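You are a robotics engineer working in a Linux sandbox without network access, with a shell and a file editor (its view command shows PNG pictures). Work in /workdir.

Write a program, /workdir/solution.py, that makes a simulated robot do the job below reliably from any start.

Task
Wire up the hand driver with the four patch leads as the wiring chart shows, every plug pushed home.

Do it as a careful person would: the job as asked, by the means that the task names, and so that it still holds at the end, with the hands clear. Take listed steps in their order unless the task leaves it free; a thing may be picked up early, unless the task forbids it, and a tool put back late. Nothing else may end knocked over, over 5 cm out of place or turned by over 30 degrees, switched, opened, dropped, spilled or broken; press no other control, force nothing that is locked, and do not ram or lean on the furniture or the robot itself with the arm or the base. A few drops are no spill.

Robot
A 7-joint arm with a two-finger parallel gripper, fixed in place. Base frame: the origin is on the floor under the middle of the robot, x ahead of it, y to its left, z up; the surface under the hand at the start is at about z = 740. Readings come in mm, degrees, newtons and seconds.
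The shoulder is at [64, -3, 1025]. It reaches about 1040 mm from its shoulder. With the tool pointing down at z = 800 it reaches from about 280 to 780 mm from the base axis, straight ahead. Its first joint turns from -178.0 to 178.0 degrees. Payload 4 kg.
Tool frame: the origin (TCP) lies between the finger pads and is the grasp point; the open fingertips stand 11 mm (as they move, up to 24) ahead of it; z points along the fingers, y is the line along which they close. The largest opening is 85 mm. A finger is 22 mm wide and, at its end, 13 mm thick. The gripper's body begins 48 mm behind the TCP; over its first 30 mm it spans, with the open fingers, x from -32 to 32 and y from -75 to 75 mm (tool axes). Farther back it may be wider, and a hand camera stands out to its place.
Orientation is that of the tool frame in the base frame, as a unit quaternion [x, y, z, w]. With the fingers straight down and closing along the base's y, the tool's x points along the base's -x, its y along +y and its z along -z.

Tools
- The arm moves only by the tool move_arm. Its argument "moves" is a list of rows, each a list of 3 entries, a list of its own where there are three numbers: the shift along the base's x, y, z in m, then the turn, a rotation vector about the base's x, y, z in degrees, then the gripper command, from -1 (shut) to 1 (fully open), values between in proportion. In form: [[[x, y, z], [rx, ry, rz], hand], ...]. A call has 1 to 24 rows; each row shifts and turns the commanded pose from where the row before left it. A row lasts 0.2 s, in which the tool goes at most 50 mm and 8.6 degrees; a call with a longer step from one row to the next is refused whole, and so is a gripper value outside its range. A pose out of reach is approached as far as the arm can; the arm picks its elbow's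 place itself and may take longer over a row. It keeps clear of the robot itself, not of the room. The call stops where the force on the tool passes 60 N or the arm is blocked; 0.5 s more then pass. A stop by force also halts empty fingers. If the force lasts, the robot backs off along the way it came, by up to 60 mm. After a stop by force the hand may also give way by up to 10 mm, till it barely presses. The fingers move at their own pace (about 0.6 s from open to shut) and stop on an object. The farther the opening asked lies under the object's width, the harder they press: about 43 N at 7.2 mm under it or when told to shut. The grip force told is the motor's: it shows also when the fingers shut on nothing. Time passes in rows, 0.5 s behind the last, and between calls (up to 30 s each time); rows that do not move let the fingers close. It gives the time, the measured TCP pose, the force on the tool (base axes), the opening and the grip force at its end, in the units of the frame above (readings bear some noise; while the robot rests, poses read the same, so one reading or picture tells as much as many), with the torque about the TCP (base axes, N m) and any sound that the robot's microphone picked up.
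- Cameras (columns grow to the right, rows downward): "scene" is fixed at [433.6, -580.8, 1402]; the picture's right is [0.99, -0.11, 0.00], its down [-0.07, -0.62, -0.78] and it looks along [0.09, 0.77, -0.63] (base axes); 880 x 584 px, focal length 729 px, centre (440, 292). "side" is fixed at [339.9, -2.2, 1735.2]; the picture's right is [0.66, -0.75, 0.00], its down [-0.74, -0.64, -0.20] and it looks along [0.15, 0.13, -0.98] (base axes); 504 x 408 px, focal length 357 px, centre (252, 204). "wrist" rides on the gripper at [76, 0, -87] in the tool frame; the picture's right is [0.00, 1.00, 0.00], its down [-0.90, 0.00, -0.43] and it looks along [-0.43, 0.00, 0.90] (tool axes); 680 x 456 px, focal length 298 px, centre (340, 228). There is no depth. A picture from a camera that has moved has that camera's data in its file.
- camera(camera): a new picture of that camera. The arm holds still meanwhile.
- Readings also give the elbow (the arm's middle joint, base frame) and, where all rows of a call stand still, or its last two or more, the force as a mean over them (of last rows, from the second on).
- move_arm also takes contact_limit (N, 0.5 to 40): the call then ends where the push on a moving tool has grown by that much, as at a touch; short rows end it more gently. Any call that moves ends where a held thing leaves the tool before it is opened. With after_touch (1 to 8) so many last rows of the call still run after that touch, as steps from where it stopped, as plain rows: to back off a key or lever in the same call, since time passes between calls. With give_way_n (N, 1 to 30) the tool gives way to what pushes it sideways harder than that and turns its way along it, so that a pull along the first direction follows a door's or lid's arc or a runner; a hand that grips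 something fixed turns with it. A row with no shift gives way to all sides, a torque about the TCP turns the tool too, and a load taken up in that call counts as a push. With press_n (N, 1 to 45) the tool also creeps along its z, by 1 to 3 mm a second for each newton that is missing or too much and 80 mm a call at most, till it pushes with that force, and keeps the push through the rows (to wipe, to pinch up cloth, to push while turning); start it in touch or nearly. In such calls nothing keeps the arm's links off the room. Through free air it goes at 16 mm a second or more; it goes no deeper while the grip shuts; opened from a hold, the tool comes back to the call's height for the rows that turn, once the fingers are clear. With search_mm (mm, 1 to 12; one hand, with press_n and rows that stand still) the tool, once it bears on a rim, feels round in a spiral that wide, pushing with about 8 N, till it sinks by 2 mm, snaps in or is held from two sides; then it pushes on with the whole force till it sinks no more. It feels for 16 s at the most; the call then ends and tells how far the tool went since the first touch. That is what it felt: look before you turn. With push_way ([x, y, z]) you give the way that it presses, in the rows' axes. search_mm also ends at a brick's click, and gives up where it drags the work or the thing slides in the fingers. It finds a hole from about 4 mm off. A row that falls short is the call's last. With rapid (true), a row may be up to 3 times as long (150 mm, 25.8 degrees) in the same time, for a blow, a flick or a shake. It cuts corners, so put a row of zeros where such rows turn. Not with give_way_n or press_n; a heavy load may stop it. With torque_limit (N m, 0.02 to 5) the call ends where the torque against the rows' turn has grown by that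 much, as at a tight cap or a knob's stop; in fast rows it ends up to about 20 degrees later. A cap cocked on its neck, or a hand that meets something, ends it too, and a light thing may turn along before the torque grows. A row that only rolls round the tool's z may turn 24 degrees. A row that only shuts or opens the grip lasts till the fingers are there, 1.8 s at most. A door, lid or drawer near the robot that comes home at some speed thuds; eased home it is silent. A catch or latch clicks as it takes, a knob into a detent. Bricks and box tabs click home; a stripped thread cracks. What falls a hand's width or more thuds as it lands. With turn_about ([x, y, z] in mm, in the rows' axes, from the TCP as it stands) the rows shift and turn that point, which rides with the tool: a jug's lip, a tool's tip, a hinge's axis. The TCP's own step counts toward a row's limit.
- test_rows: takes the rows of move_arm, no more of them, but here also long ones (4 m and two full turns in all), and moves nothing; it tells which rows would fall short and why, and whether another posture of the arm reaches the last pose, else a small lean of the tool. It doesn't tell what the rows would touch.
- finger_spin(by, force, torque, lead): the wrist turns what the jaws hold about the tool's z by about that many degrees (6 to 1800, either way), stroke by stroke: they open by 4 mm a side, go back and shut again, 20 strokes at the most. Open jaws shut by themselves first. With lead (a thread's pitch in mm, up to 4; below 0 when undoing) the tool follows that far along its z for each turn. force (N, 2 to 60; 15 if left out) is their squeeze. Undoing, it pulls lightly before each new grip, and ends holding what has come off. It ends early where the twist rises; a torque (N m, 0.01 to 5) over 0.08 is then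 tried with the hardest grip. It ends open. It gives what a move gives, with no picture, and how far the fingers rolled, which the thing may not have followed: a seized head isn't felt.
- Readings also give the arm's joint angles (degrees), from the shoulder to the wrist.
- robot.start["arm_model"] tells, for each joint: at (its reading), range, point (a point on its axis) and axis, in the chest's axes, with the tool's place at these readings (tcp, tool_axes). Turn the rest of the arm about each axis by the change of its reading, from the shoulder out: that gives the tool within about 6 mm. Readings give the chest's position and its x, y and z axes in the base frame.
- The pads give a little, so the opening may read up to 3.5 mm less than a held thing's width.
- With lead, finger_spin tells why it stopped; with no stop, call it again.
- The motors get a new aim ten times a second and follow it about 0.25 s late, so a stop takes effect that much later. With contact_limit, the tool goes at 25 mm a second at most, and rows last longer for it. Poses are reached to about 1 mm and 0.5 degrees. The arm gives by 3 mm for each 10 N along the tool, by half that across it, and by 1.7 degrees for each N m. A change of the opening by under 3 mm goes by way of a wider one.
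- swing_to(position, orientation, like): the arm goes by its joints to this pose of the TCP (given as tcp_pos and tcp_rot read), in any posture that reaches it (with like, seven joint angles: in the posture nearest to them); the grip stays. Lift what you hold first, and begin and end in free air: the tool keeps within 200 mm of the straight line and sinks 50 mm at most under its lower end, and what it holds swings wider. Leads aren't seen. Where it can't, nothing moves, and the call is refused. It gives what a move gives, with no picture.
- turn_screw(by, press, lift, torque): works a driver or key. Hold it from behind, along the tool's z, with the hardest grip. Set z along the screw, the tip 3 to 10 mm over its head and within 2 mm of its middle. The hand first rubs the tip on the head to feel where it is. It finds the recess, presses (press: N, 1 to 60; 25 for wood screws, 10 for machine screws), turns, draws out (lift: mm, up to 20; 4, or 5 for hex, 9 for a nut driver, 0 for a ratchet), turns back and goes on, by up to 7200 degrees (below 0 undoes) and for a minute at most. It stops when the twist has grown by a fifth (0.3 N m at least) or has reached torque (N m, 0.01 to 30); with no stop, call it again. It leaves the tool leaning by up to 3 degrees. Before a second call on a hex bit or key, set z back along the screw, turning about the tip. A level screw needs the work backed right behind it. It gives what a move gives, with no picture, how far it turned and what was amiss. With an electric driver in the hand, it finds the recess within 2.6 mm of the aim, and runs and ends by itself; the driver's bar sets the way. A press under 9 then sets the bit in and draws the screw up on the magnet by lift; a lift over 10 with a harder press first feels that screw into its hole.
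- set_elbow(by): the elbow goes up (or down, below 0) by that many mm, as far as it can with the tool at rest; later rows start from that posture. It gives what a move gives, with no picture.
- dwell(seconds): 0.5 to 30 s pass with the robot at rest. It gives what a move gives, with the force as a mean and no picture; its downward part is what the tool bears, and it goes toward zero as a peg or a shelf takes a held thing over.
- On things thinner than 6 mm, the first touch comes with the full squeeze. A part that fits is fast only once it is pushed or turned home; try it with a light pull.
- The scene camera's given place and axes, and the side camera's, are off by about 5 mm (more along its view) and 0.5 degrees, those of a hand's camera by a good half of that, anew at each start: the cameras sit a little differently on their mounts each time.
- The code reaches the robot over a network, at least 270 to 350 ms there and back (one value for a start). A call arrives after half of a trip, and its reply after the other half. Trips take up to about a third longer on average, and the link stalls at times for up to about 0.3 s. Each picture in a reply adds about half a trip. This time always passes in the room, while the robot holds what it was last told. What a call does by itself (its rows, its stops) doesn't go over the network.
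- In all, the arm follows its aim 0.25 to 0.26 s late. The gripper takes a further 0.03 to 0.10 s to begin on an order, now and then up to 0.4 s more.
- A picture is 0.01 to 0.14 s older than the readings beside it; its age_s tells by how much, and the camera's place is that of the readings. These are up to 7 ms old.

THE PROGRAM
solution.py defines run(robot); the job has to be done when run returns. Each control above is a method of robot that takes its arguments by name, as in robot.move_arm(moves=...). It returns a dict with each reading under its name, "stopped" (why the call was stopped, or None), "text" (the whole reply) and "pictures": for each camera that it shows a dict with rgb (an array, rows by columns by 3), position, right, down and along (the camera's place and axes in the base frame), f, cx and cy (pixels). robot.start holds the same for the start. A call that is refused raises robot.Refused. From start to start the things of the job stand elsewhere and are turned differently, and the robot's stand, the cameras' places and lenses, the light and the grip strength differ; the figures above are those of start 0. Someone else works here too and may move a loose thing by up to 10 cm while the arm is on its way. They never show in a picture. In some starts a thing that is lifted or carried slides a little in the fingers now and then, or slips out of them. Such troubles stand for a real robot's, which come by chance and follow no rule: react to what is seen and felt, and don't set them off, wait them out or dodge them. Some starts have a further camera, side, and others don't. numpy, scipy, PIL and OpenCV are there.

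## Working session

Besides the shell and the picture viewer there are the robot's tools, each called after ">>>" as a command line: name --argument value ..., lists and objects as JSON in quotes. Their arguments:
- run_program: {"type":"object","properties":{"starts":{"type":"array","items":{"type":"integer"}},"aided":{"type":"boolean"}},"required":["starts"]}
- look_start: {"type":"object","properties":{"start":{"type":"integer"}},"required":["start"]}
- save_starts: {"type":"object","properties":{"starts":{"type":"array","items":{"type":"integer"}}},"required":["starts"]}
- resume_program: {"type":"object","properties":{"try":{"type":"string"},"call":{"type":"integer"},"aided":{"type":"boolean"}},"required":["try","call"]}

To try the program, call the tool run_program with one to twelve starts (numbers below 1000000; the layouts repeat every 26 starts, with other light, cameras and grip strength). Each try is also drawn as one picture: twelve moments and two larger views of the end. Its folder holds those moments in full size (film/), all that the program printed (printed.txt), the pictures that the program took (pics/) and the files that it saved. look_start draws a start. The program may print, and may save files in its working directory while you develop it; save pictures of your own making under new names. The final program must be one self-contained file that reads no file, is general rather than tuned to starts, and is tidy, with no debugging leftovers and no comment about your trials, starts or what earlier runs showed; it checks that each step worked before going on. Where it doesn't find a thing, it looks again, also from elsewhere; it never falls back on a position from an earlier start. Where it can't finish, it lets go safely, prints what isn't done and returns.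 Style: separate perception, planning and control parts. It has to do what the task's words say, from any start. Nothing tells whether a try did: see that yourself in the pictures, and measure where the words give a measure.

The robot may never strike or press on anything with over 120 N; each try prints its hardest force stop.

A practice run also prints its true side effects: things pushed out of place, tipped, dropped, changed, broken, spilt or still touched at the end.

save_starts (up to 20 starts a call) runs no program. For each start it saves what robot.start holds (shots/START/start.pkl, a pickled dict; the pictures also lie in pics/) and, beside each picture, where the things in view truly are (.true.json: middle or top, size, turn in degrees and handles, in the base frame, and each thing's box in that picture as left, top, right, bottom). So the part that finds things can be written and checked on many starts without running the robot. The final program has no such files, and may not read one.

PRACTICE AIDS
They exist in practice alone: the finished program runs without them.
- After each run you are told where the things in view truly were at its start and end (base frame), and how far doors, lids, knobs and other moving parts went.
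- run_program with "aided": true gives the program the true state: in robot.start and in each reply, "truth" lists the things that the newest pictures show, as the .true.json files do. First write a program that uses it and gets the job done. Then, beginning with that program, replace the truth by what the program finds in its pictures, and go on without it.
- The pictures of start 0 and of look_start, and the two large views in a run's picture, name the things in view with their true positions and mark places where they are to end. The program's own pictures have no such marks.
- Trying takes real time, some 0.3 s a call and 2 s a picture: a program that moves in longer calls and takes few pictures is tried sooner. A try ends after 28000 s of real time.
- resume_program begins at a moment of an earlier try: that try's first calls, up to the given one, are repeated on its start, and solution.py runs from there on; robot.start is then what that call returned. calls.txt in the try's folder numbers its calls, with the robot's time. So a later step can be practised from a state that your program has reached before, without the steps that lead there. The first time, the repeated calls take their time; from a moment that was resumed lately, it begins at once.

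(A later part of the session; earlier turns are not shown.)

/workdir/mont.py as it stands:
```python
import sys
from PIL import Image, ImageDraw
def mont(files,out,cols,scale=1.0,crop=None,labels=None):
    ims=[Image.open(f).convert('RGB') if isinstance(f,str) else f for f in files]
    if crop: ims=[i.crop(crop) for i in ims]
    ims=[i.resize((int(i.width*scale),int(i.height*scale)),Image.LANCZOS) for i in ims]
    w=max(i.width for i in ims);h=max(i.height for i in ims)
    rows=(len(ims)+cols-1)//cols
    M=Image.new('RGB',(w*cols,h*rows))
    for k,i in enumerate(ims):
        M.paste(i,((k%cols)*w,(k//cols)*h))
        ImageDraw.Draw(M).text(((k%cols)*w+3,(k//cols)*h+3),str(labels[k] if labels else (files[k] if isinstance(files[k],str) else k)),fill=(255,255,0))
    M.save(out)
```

>>> run_program --starts '[0]' --aided true

```text
start 0: the program ran to its end; ended at 35 s after 28 calls; force stops 0; side effects: none; picture: runs/003_start0/film.png
truly, at the start (base frame, mm): red patch lead middle [520.0, 277.0, 744.0]; red plug middle [609.0, 366.0, 748.0], turned -68.0 degrees; red plug middle [643.0, 273.0, 748.0], turned -69.0 degrees; yellow patch lead middle [493.0, 167.0, 744.0]; yellow plug middle [613.0, 221.0, 748.0], turned -89.0 degrees; yellow plug middle [621.0, 122.0, 748.0], turned -88.0 degrees; black patch lead middle [436.0, 149.0, 745.0]; black plug middle [562.0, 163.0, 748.0], turned -105.0 degrees; black plug middle [533.0, 68.0, 748.0], turned -107.0 degrees; blue patch lead middle [450.0, -113.0, 743.0]; blue plug middle [564.0, -60.0, 748.0], turned -89.0 degrees; blue plug middle [567.0, -160.0, 748.0], turned -89.0 degrees
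truly, at the end (base frame, mm): red patch lead middle [520.0, 277.0, 744.0]; red plug middle [609.0, 366.0, 748.0], turned -68.0 degrees; red plug middle [643.0, 273.0, 748.0], turned -69.0 degrees; yellow patch lead middle [493.0, 167.0, 744.0]; yellow plug middle [613.0, 221.0, 748.0], turned -89.0 degrees; yellow plug middle [621.0, 122.0, 748.0], turned -88.0 degrees; black patch lead middle [436.0, 149.0, 745.0]; black plug middle [562.0, 163.0, 748.0], turned -105.0 degrees; black plug middle [533.0, 68.0, 748.0], turned -107.0 degrees; blue patch lead middle [450.0, -113.0, 743.0]; blue plug middle [564.0, -60.0, 748.0], turned -89.0 degrees; blue plug middle [567.0, -160.0, 748.0], turned -89.0 degrees; wiring chart middle [885.0, 102.0, 913.0], turned -87.0 degrees
e [-0.2, -0.5, -1.0] 85.1 [12.5, 31.6, 2.1, 81.6, -1.3, 66.8, 169.8] []
go [ 560 -100  950] -> [ 558.1 -103.1  948.9] err [-1.9 -3.1 -1.1] rot [-0.11  0.    0.  ] None [0.5, 0.3, 0.8] 85.1 [-33.5, 36.9, -37.7, 80.9, 22.9, 69.9, 173.5] []
taken
dict_keys(['stopped', 'text', 'taken', 'truth', 'pictures'])
time_s: 7.9
tcp_pos: [558.1, -103.1, 948.9]
tcp_rot: [0.0, 1.0, 0.001, 0.0]
wrist_force: [0.5, 0.3, 0.8]
moment: [0.01, 0.0, 0.05]
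finger_gap: 85.1
grip_force: 0.0
joint angles: [-33.5, 36.9, -37.7, 80.9, 22.9, 69.9, 173.5]
elbow: [263.1, -141.8, 1361.7]
joints allow a turn about the tool's z of: [360.0, -30.0]
chest position: [0.1, 0.0, 1024.7]
chest axes: [[1.0, -0.0001, 0.0], [0.0001, 1.0, 0.0], [0.0, 0.0, 1.0]]
go [ 640 -100  860] -> [640.3 -97.1 859.8] err [ 0.3  2.9 -0.2] rot [ 0.04 -0.18  0.36] None [-0.2, 0.5, 0.0] 85.1 [-40.0, 44.3, -44.8, 99.8, 56.0, 30.3, 145.1] []
go [640   0 860] -> [6.416e+02 2.000e-01 8.613e+02] err [1.6 0.2 1.3] rot [ 0.05  0.29 -0.22] None [0.9, 0.3, -0.1] 85.1 [-26.1, 41.5, -40.5, 102.2, 60.4, 29.8, 129.2] []
go [640 100 860] -> [639.6 100.4 859.3] err [-0.4  0.4 -0.7] rot [ 0.11 -0.04  0.02] None [0.6, 0.3, 0.1] 85.1 [-11.1, 41.6, -37.2, 100.0, 61.5, 33.7, 116.9] []
go [640 200 860] -> [639.1 198.6 860. ] err [-0.9 -1.4  0. ] rot [ 0.22 -0.04  0.05] None [-0.3, -0.1, -0.3] 85.1 [2.2, 44.1, -35.7, 93.7, 61.1, 39.8, 109.1] []
go [640 300 860] -> [640.9 300.4 859.7] err [ 0.9  0.4 -0.3] rot [ 0.02 -0.04 -0.11] None [-0.8, -0.5, 0.3] 85.1 [14.4, 49.1, -35.2, 82.4, 59.3, 47.6, 106.1] []
go [640 400 860] -> [640.3 401.2 859.4] err [ 0.3  1.2 -0.6] rot [-0.2   0.07 -0.16] None [0.6, 0.5, 0.0] 85.1 [25.9, 55.7, -34.6, 67.0, 57.2, 56.0, 106.3] []
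go [609 366 800] -> [607.3 365.3 800.3] err [-1.7 -0.7  0.3] rot [-0.2  -0.16  0.1 ] None [-0.8, 0.4, -0.1] 85.1 [18.2, 68.3, -47.2, 50.5, 44.5, 75.2, 148.0] []
go [613 221 800] -> [612.7 221.4 798.3] err [-0.3  0.4 -1.7] rot [ 0.11 -0.11  0.11] None [0.4, -0.4, -0.4] 85.1 [1.6, 60.9, -45.0, 69.8, 42.7, 65.8, 131.6] []
go [533  68 800] -> [535.1  68.8 800.4] err [2.1 0.8 0.4] rot [ 0.26  0.19 -0.32] None [0.9, 0.1, 0.5] 85.1 [-17.9, 49.1, -43.6, 97.4, 42.5, 51.1, 119.5] []
go [564 -60 800] -> [566.1 -61.5 802.7] err [ 2.1 -1.5  2.7] rot [-0.34  0.    0.23] None [0.8, -0.4, 0.3] 85.1 [-34.3, 53.7, -48.6, 90.5, 45.5, 57.2, 151.3] []
go [564 -60 900] -> [562.1 -62.3 897.5] err [-1.9 -2.3 -2.5] rot [ 0.34 -0.23  0.11] None [0.8, 0.3, 0.5] 85.1 [-36.2, 46.0, -53.6, 85.7, 38.9, 68.4, 156.1] []
```

```bash
cd /workdir; ls runs/003_start0 runs/003_start0/pics; cat runs/003_start0/calls.txt | head; python3 -c "
from mont import *
import glob
f=sorted(glob.glob('runs/003_start0/pics/*wrist.png'))
mont(f[1:10],'v/a.png',3,1.0)
mont(f[10:14],'v/b.png',2,1.4)
"
```

```text
runs/003_start0:
calls.txt
film
film.png
out.pkl
pics
printed.txt
solution.py

runs/003_start0/pics:
000_scene.json
000_scene.png
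000_side.json
000_side.png
000_wrist.json
000_wrist.png
002_wrist.json
002_wrist.png
005_wrist.json
005_wrist.png
007_wrist.json
007_wrist.png
009_wrist.json
009_wrist.png
012_wrist.json
012_wrist.png
014_wrist.json
014_wrist.png
017_wrist.json
017_wrist.png
019_wrist.json
019_wrist.png
021_wrist.json
021_wrist.png
024_wrist.json
024_wrist.png
026_wrist.json
026_wrist.png
029_wrist.json
029_wrist.png
031_wrist.json
031_wrist.png
033_scene.json
033_scene.png
1 2.5 s move_arm
2 2.9 s camera
3 5.2 s move_arm
4 5.7 s camera
5 7.9 s move_arm
6 8.2 s camera
7 10.3 s move_arm
8 10.7 s camera
9 12.5 s move_arm
10 12.9 s camera
```

View /workdir/v/a.png

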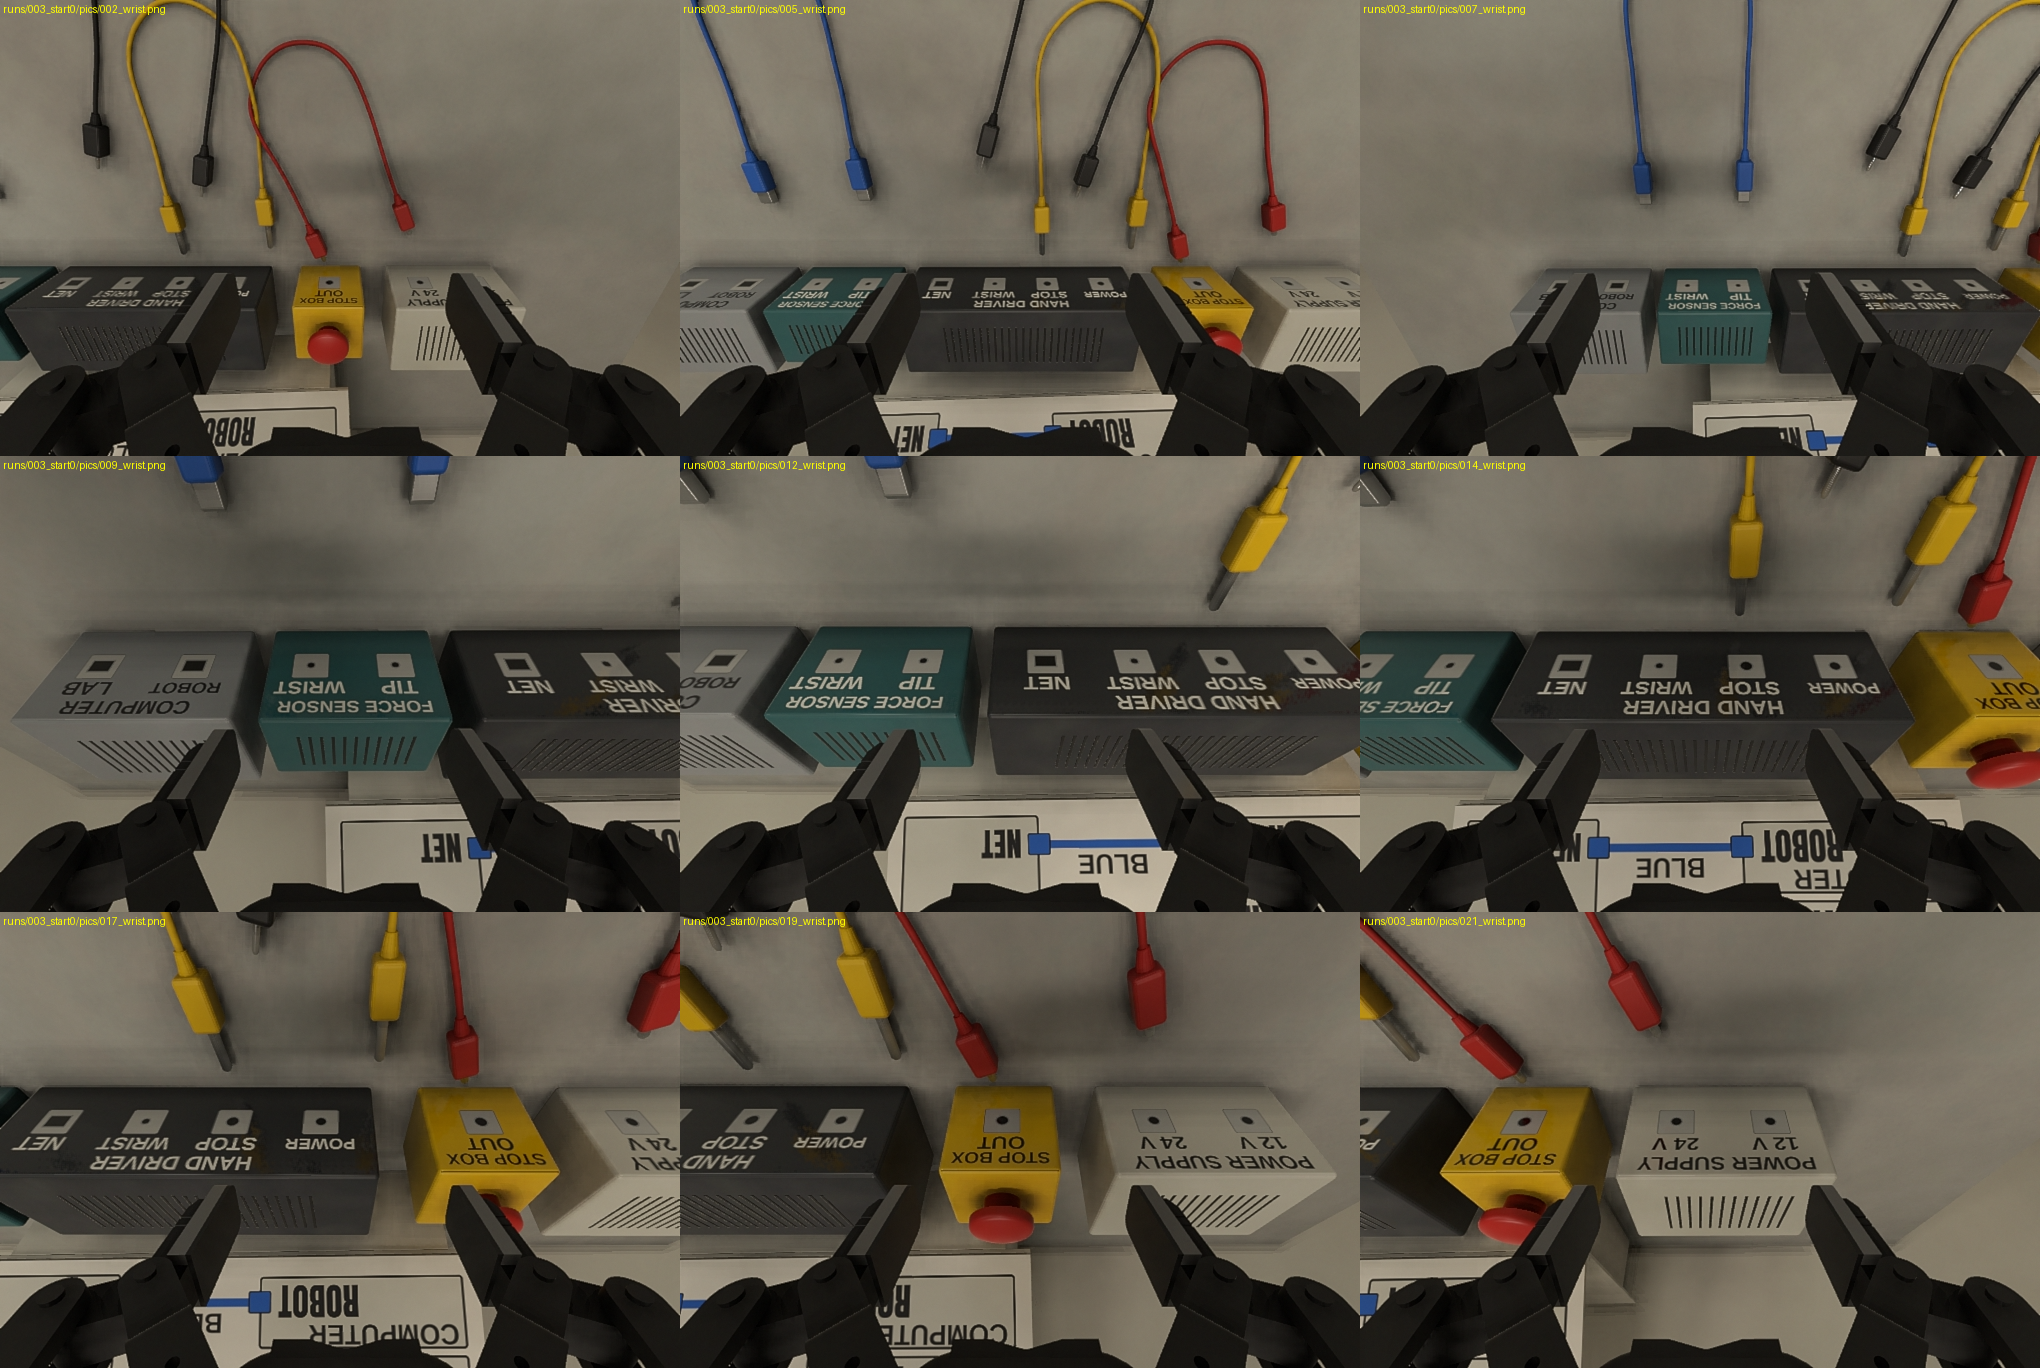

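View /workdir/v/b.png

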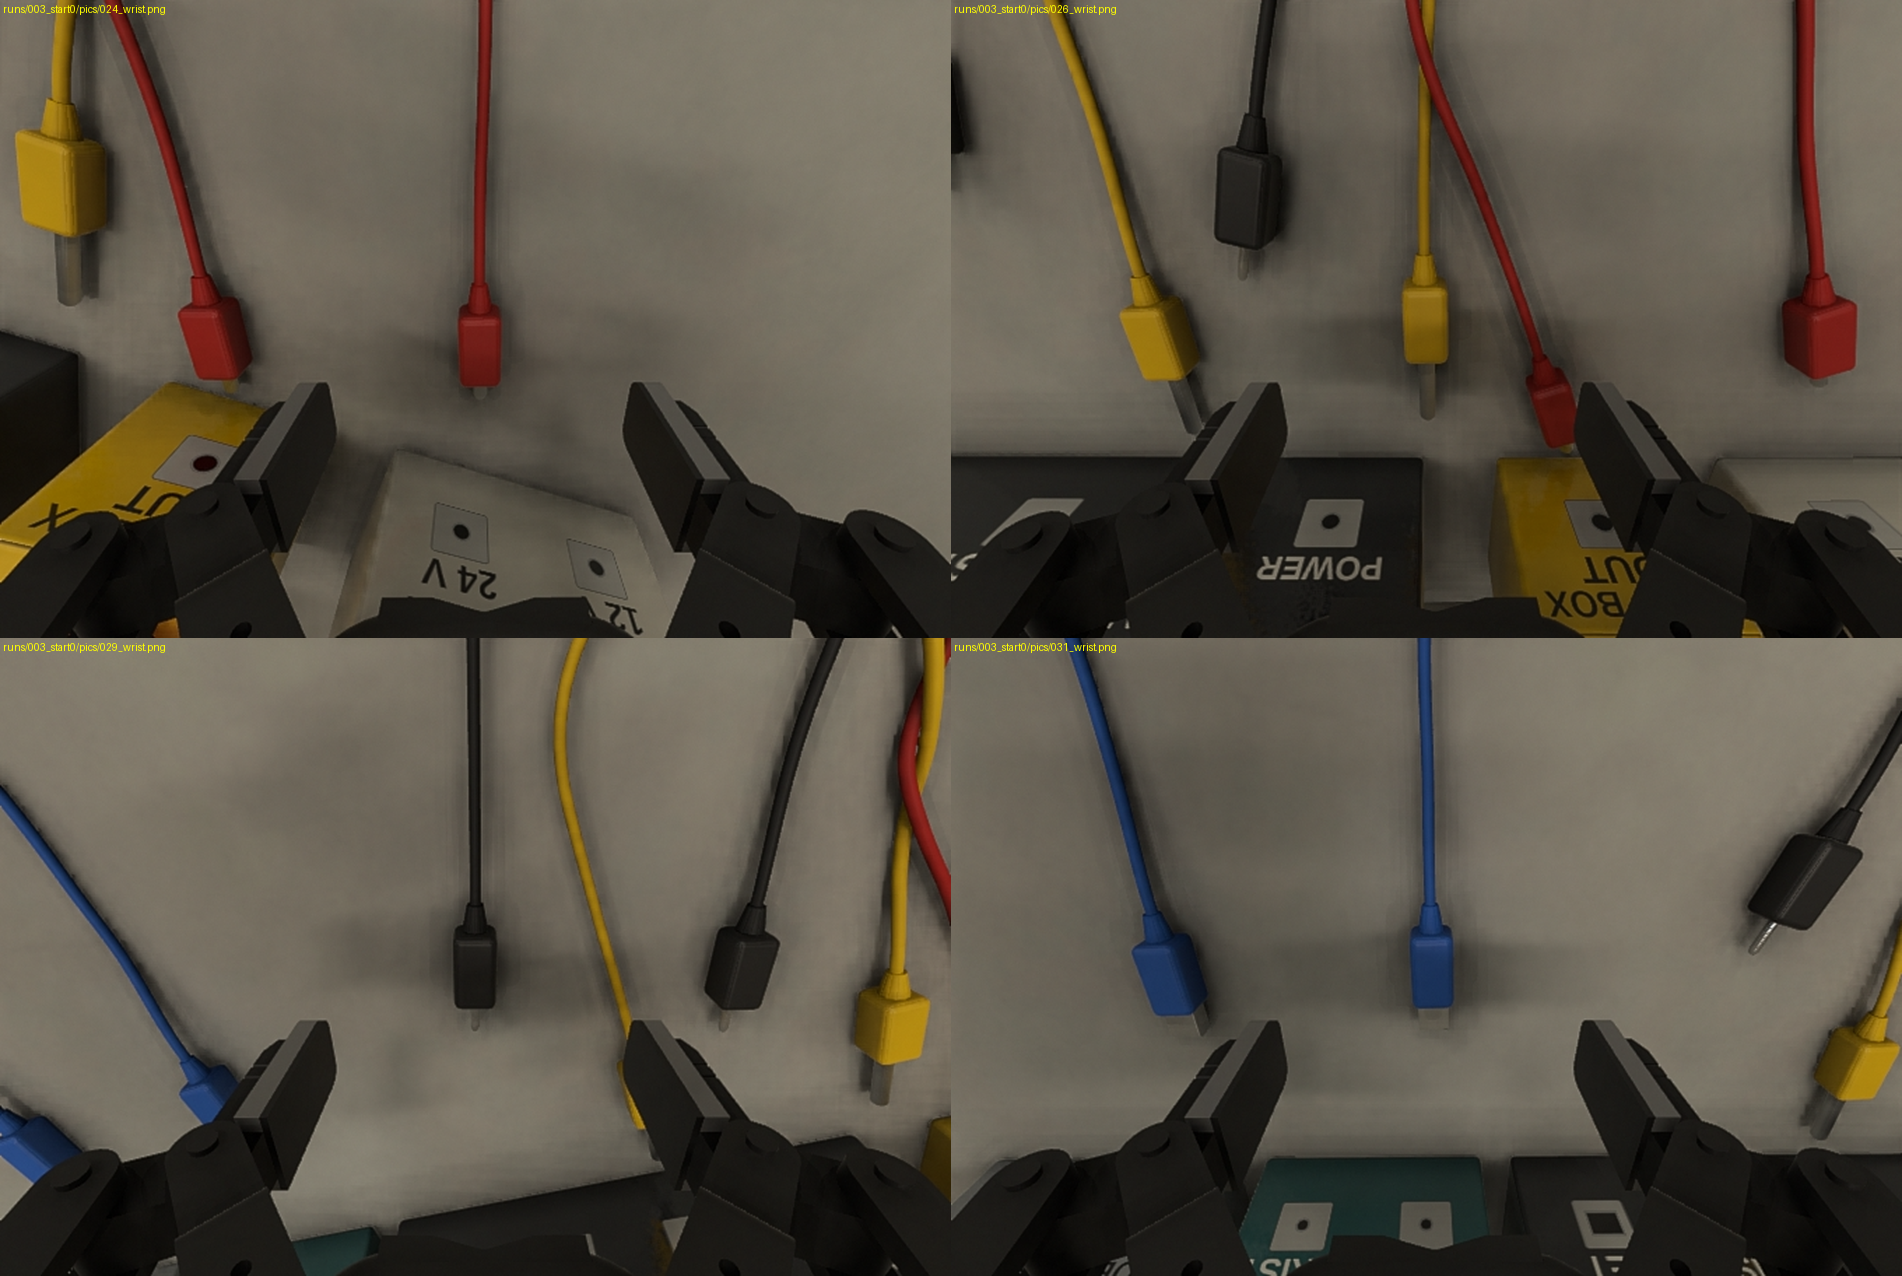

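```bash
cd /workdir; cat > dev.py <<'E'
import numpy as np, json, cv2, glob, pickle
from PIL import Image
def load(f):
    d=json.load(open(f.replace('.png','.json')))
    p={k:(np.array(v,float) if isinstance(v,list) else v) for k,v in d.items()}
    p['rgb']=np.array(Image.open(f).convert('RGB')); return p
def proj(p,X):
    d=np.asarray(X,float)-p['position']; z=d@p['along']
    return np.stack([p['cx']+p['f']*(d@p['right'])/z,p['cy']+p['f']*(d@p['down'])/z],-1)
def ray(p,uv):
    uv=np.asarray(uv,float)
    return p['along']+(uv[...,:1]-p['cx'])/p['f']*p['right']+(uv[...,1:]-p['cy'])/p['f']*p['down']
def warp(p,o,ex,ey,w,h):
    u,v=np.meshgrid(np.arange(w),np.arange(h))
    X=np.array(o)+u[...,None]*np.array(ex)+v[...,None]*np.array(ey)
    q=proj(p,X).astype(np.float32)-0.5
    return cv2.remap(p['rgb'],q[...,0],q[...,1],cv2.INTER_CUBIC)
E
python3 -c "
from dev import *
P=[load(f) for f in sorted(glob.glob('runs/003_start0/pics/*wrist.png'))]
def tri(obs):
    A=np.zeros((3,3));b=np.zeros(3)
    for p,uv in obs:
        r=ray(p,uv);r/=np.linalg.norm(r);M=np.eye(3)-np.outer(r,r);A+=M;b+=M@p['position']
    return np.linalg.solve(A,b)
print(tri([(P[4],(515,208)),(P[5],(365,205)),(P[6],(210,210))]))
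print(tri([(P[7],(481,209)),(P[8],(322,208)),(P[9],(164,209))]))
ims=[warp(p,(688,450,840),(0,-0.4,0),(0,0,-0.4),1750,270) for p in P[4:10]]
Image.fromarray(np.vstack(ims)).save('v/a.png')
"
```

```text
[673.93879228  14.28276322 773.73462506]
[673.03363325 287.70762385 774.01630074]
```

View /workdir/v/a.png

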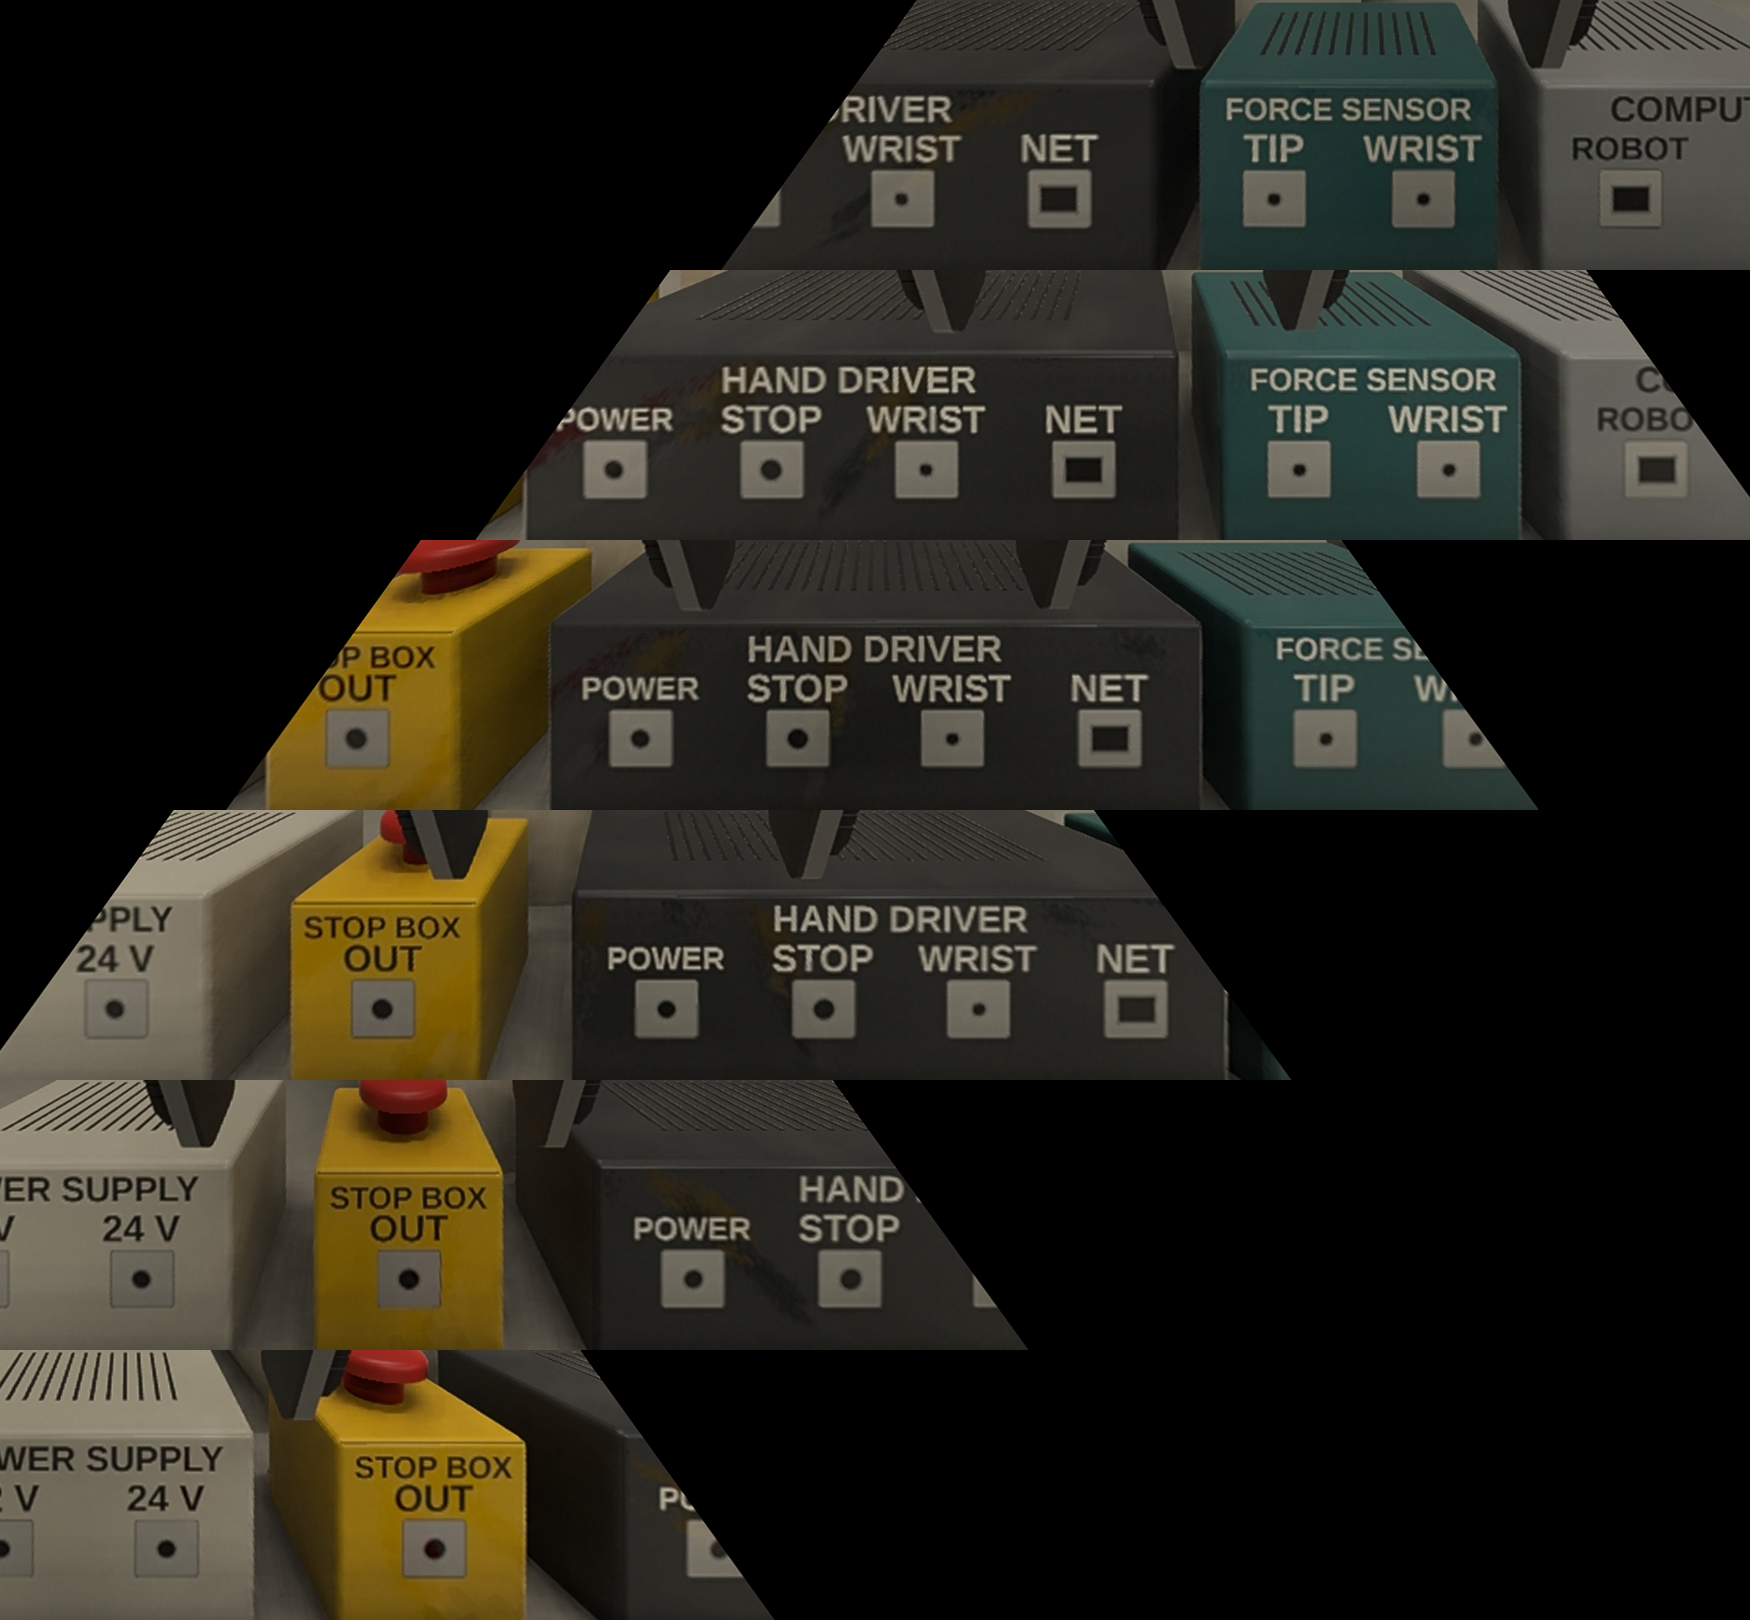

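```bash
cd /workdir; cat > base.py <<'E'
import numpy as np, pickle, time, cv2
from scipy.spatial.transform import Rotation as Rot
DOWN=np.diag([-1.,1.,-1.])
def Rz(a): return Rot.from_euler('z',a,degrees=True).as_matrix()
def Ry(a): return Rot.from_euler('y',a,degrees=True).as_matrix()
def att(yaw,tilt,flip=False):
    R=Rz(yaw)@Ry(-tilt)@DOWN
    return R@Rz(180) if flip else R
class A:
    def __init__(s,robot):
        s.r=robot; s.last=robot.start; s.g=1.0; s.cp=s.p; s.cR=s.R; s.out=[]
    @property
    def p(s): return np.array(s.last['tcp_pos'],float)
    @property
    def R(s): return Rot.from_quat(s.last['tcp_rot']).as_matrix()
    def go(s,p=None,R=None,g=None,step=45,hold=0,**k):
        if g is not None: s.g=g
        p=s.cp if p is None else np.array(p,float); R=s.cR if R is None else R
        d=p-s.cp
        w=Rot.from_matrix(R@s.cR.T).as_rotvec(degrees=True)
        n=max(1,int(np.ceil(max(np.linalg.norm(d)/step,np.linalg.norm(w)/8))))
        rows=[[(d/n/1000).tolist(),(w/n).tolist(),s.g]]*n+[[[0,0,0],[0,0,0],s.g]]*hold
        while rows:
            s.last=s.r.move_arm(moves=rows[:24],**k); rows=rows[24:]
            if s.last['stopped']: break
        s.cp,s.cR=p,R
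        print('go',np.round(p,1),'err',np.round(s.p-p,1),'rot',np.round(Rot.from_matrix(R@s.R.T).as_rotvec(degrees=True),2),s.last['stopped'],s.last['wrist_force'],s.last['moment'],s.last['finger_gap'],s.last['grip_force'],s.last['joint angles'])
        if s.last['stopped']: print(s.last['text']); s.cp,s.cR=s.p,s.R
        return s.last
    def pic(s,c='wrist'):
        r=s.r.camera(camera=c); 
        s.out.append(dict(pic=r['pictures'][c],last={k:v for k,v in s.last.items() if k not in('pictures','truth')},truth=r.get('truth')))
        return r['pictures'][c]
    def save(s): pickle.dump(s.out,open('out.pkl','wb'))
def ray(p,uv):
    uv=np.asarray(uv,float)
    return p['along']+(uv[...,:1]-p['cx'])/p['f']*p['right']+(uv[...,1:]-p['cy'])/p['f']*p['down']
E
cat base.py > solution.py; cat >> solution.py <<'E'
def run(robot):
    a=A(robot)
    a.go([520,130,1020],att(0,10),hold=1); p=a.pic()
    hsv=cv2.cvtColor(p['rgb'],cv2.COLOR_RGB2HSV)
    m=((hsv[...,0]>60)&(hsv[...,0]<98)&(hsv[...,1]>70)).astype(np.uint8)
    m=cv2.morphologyEx(m,cv2.MORPH_OPEN,np.ones((3,3)))
    v,u=np.nonzero(m); r=ray(p,[np.median(u),np.median(v)]); T=p['position']+r*(795-p['position'][2])/r[2]
    print('teal',T)
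    x=T[0]-15;y=T[1]
    for dy,yaw,tilt,dx,z in ((-100,0,25,-50,860),(0,-30,30,-50,840),(100,30,10,-30,880),(170,0,40,-60,840),(250,-30,10,-30,880),(350,25,30,-50,840),(380,0,20,-50,860)):
        a.go([x+dx,y+dy,z],att(yaw,tilt),hold=1); a.pic()
    a.go([520,130,950],att(0,0),g=-1,hold=3); a.pic()
    a.save()
E
```

```text
(no output)
```

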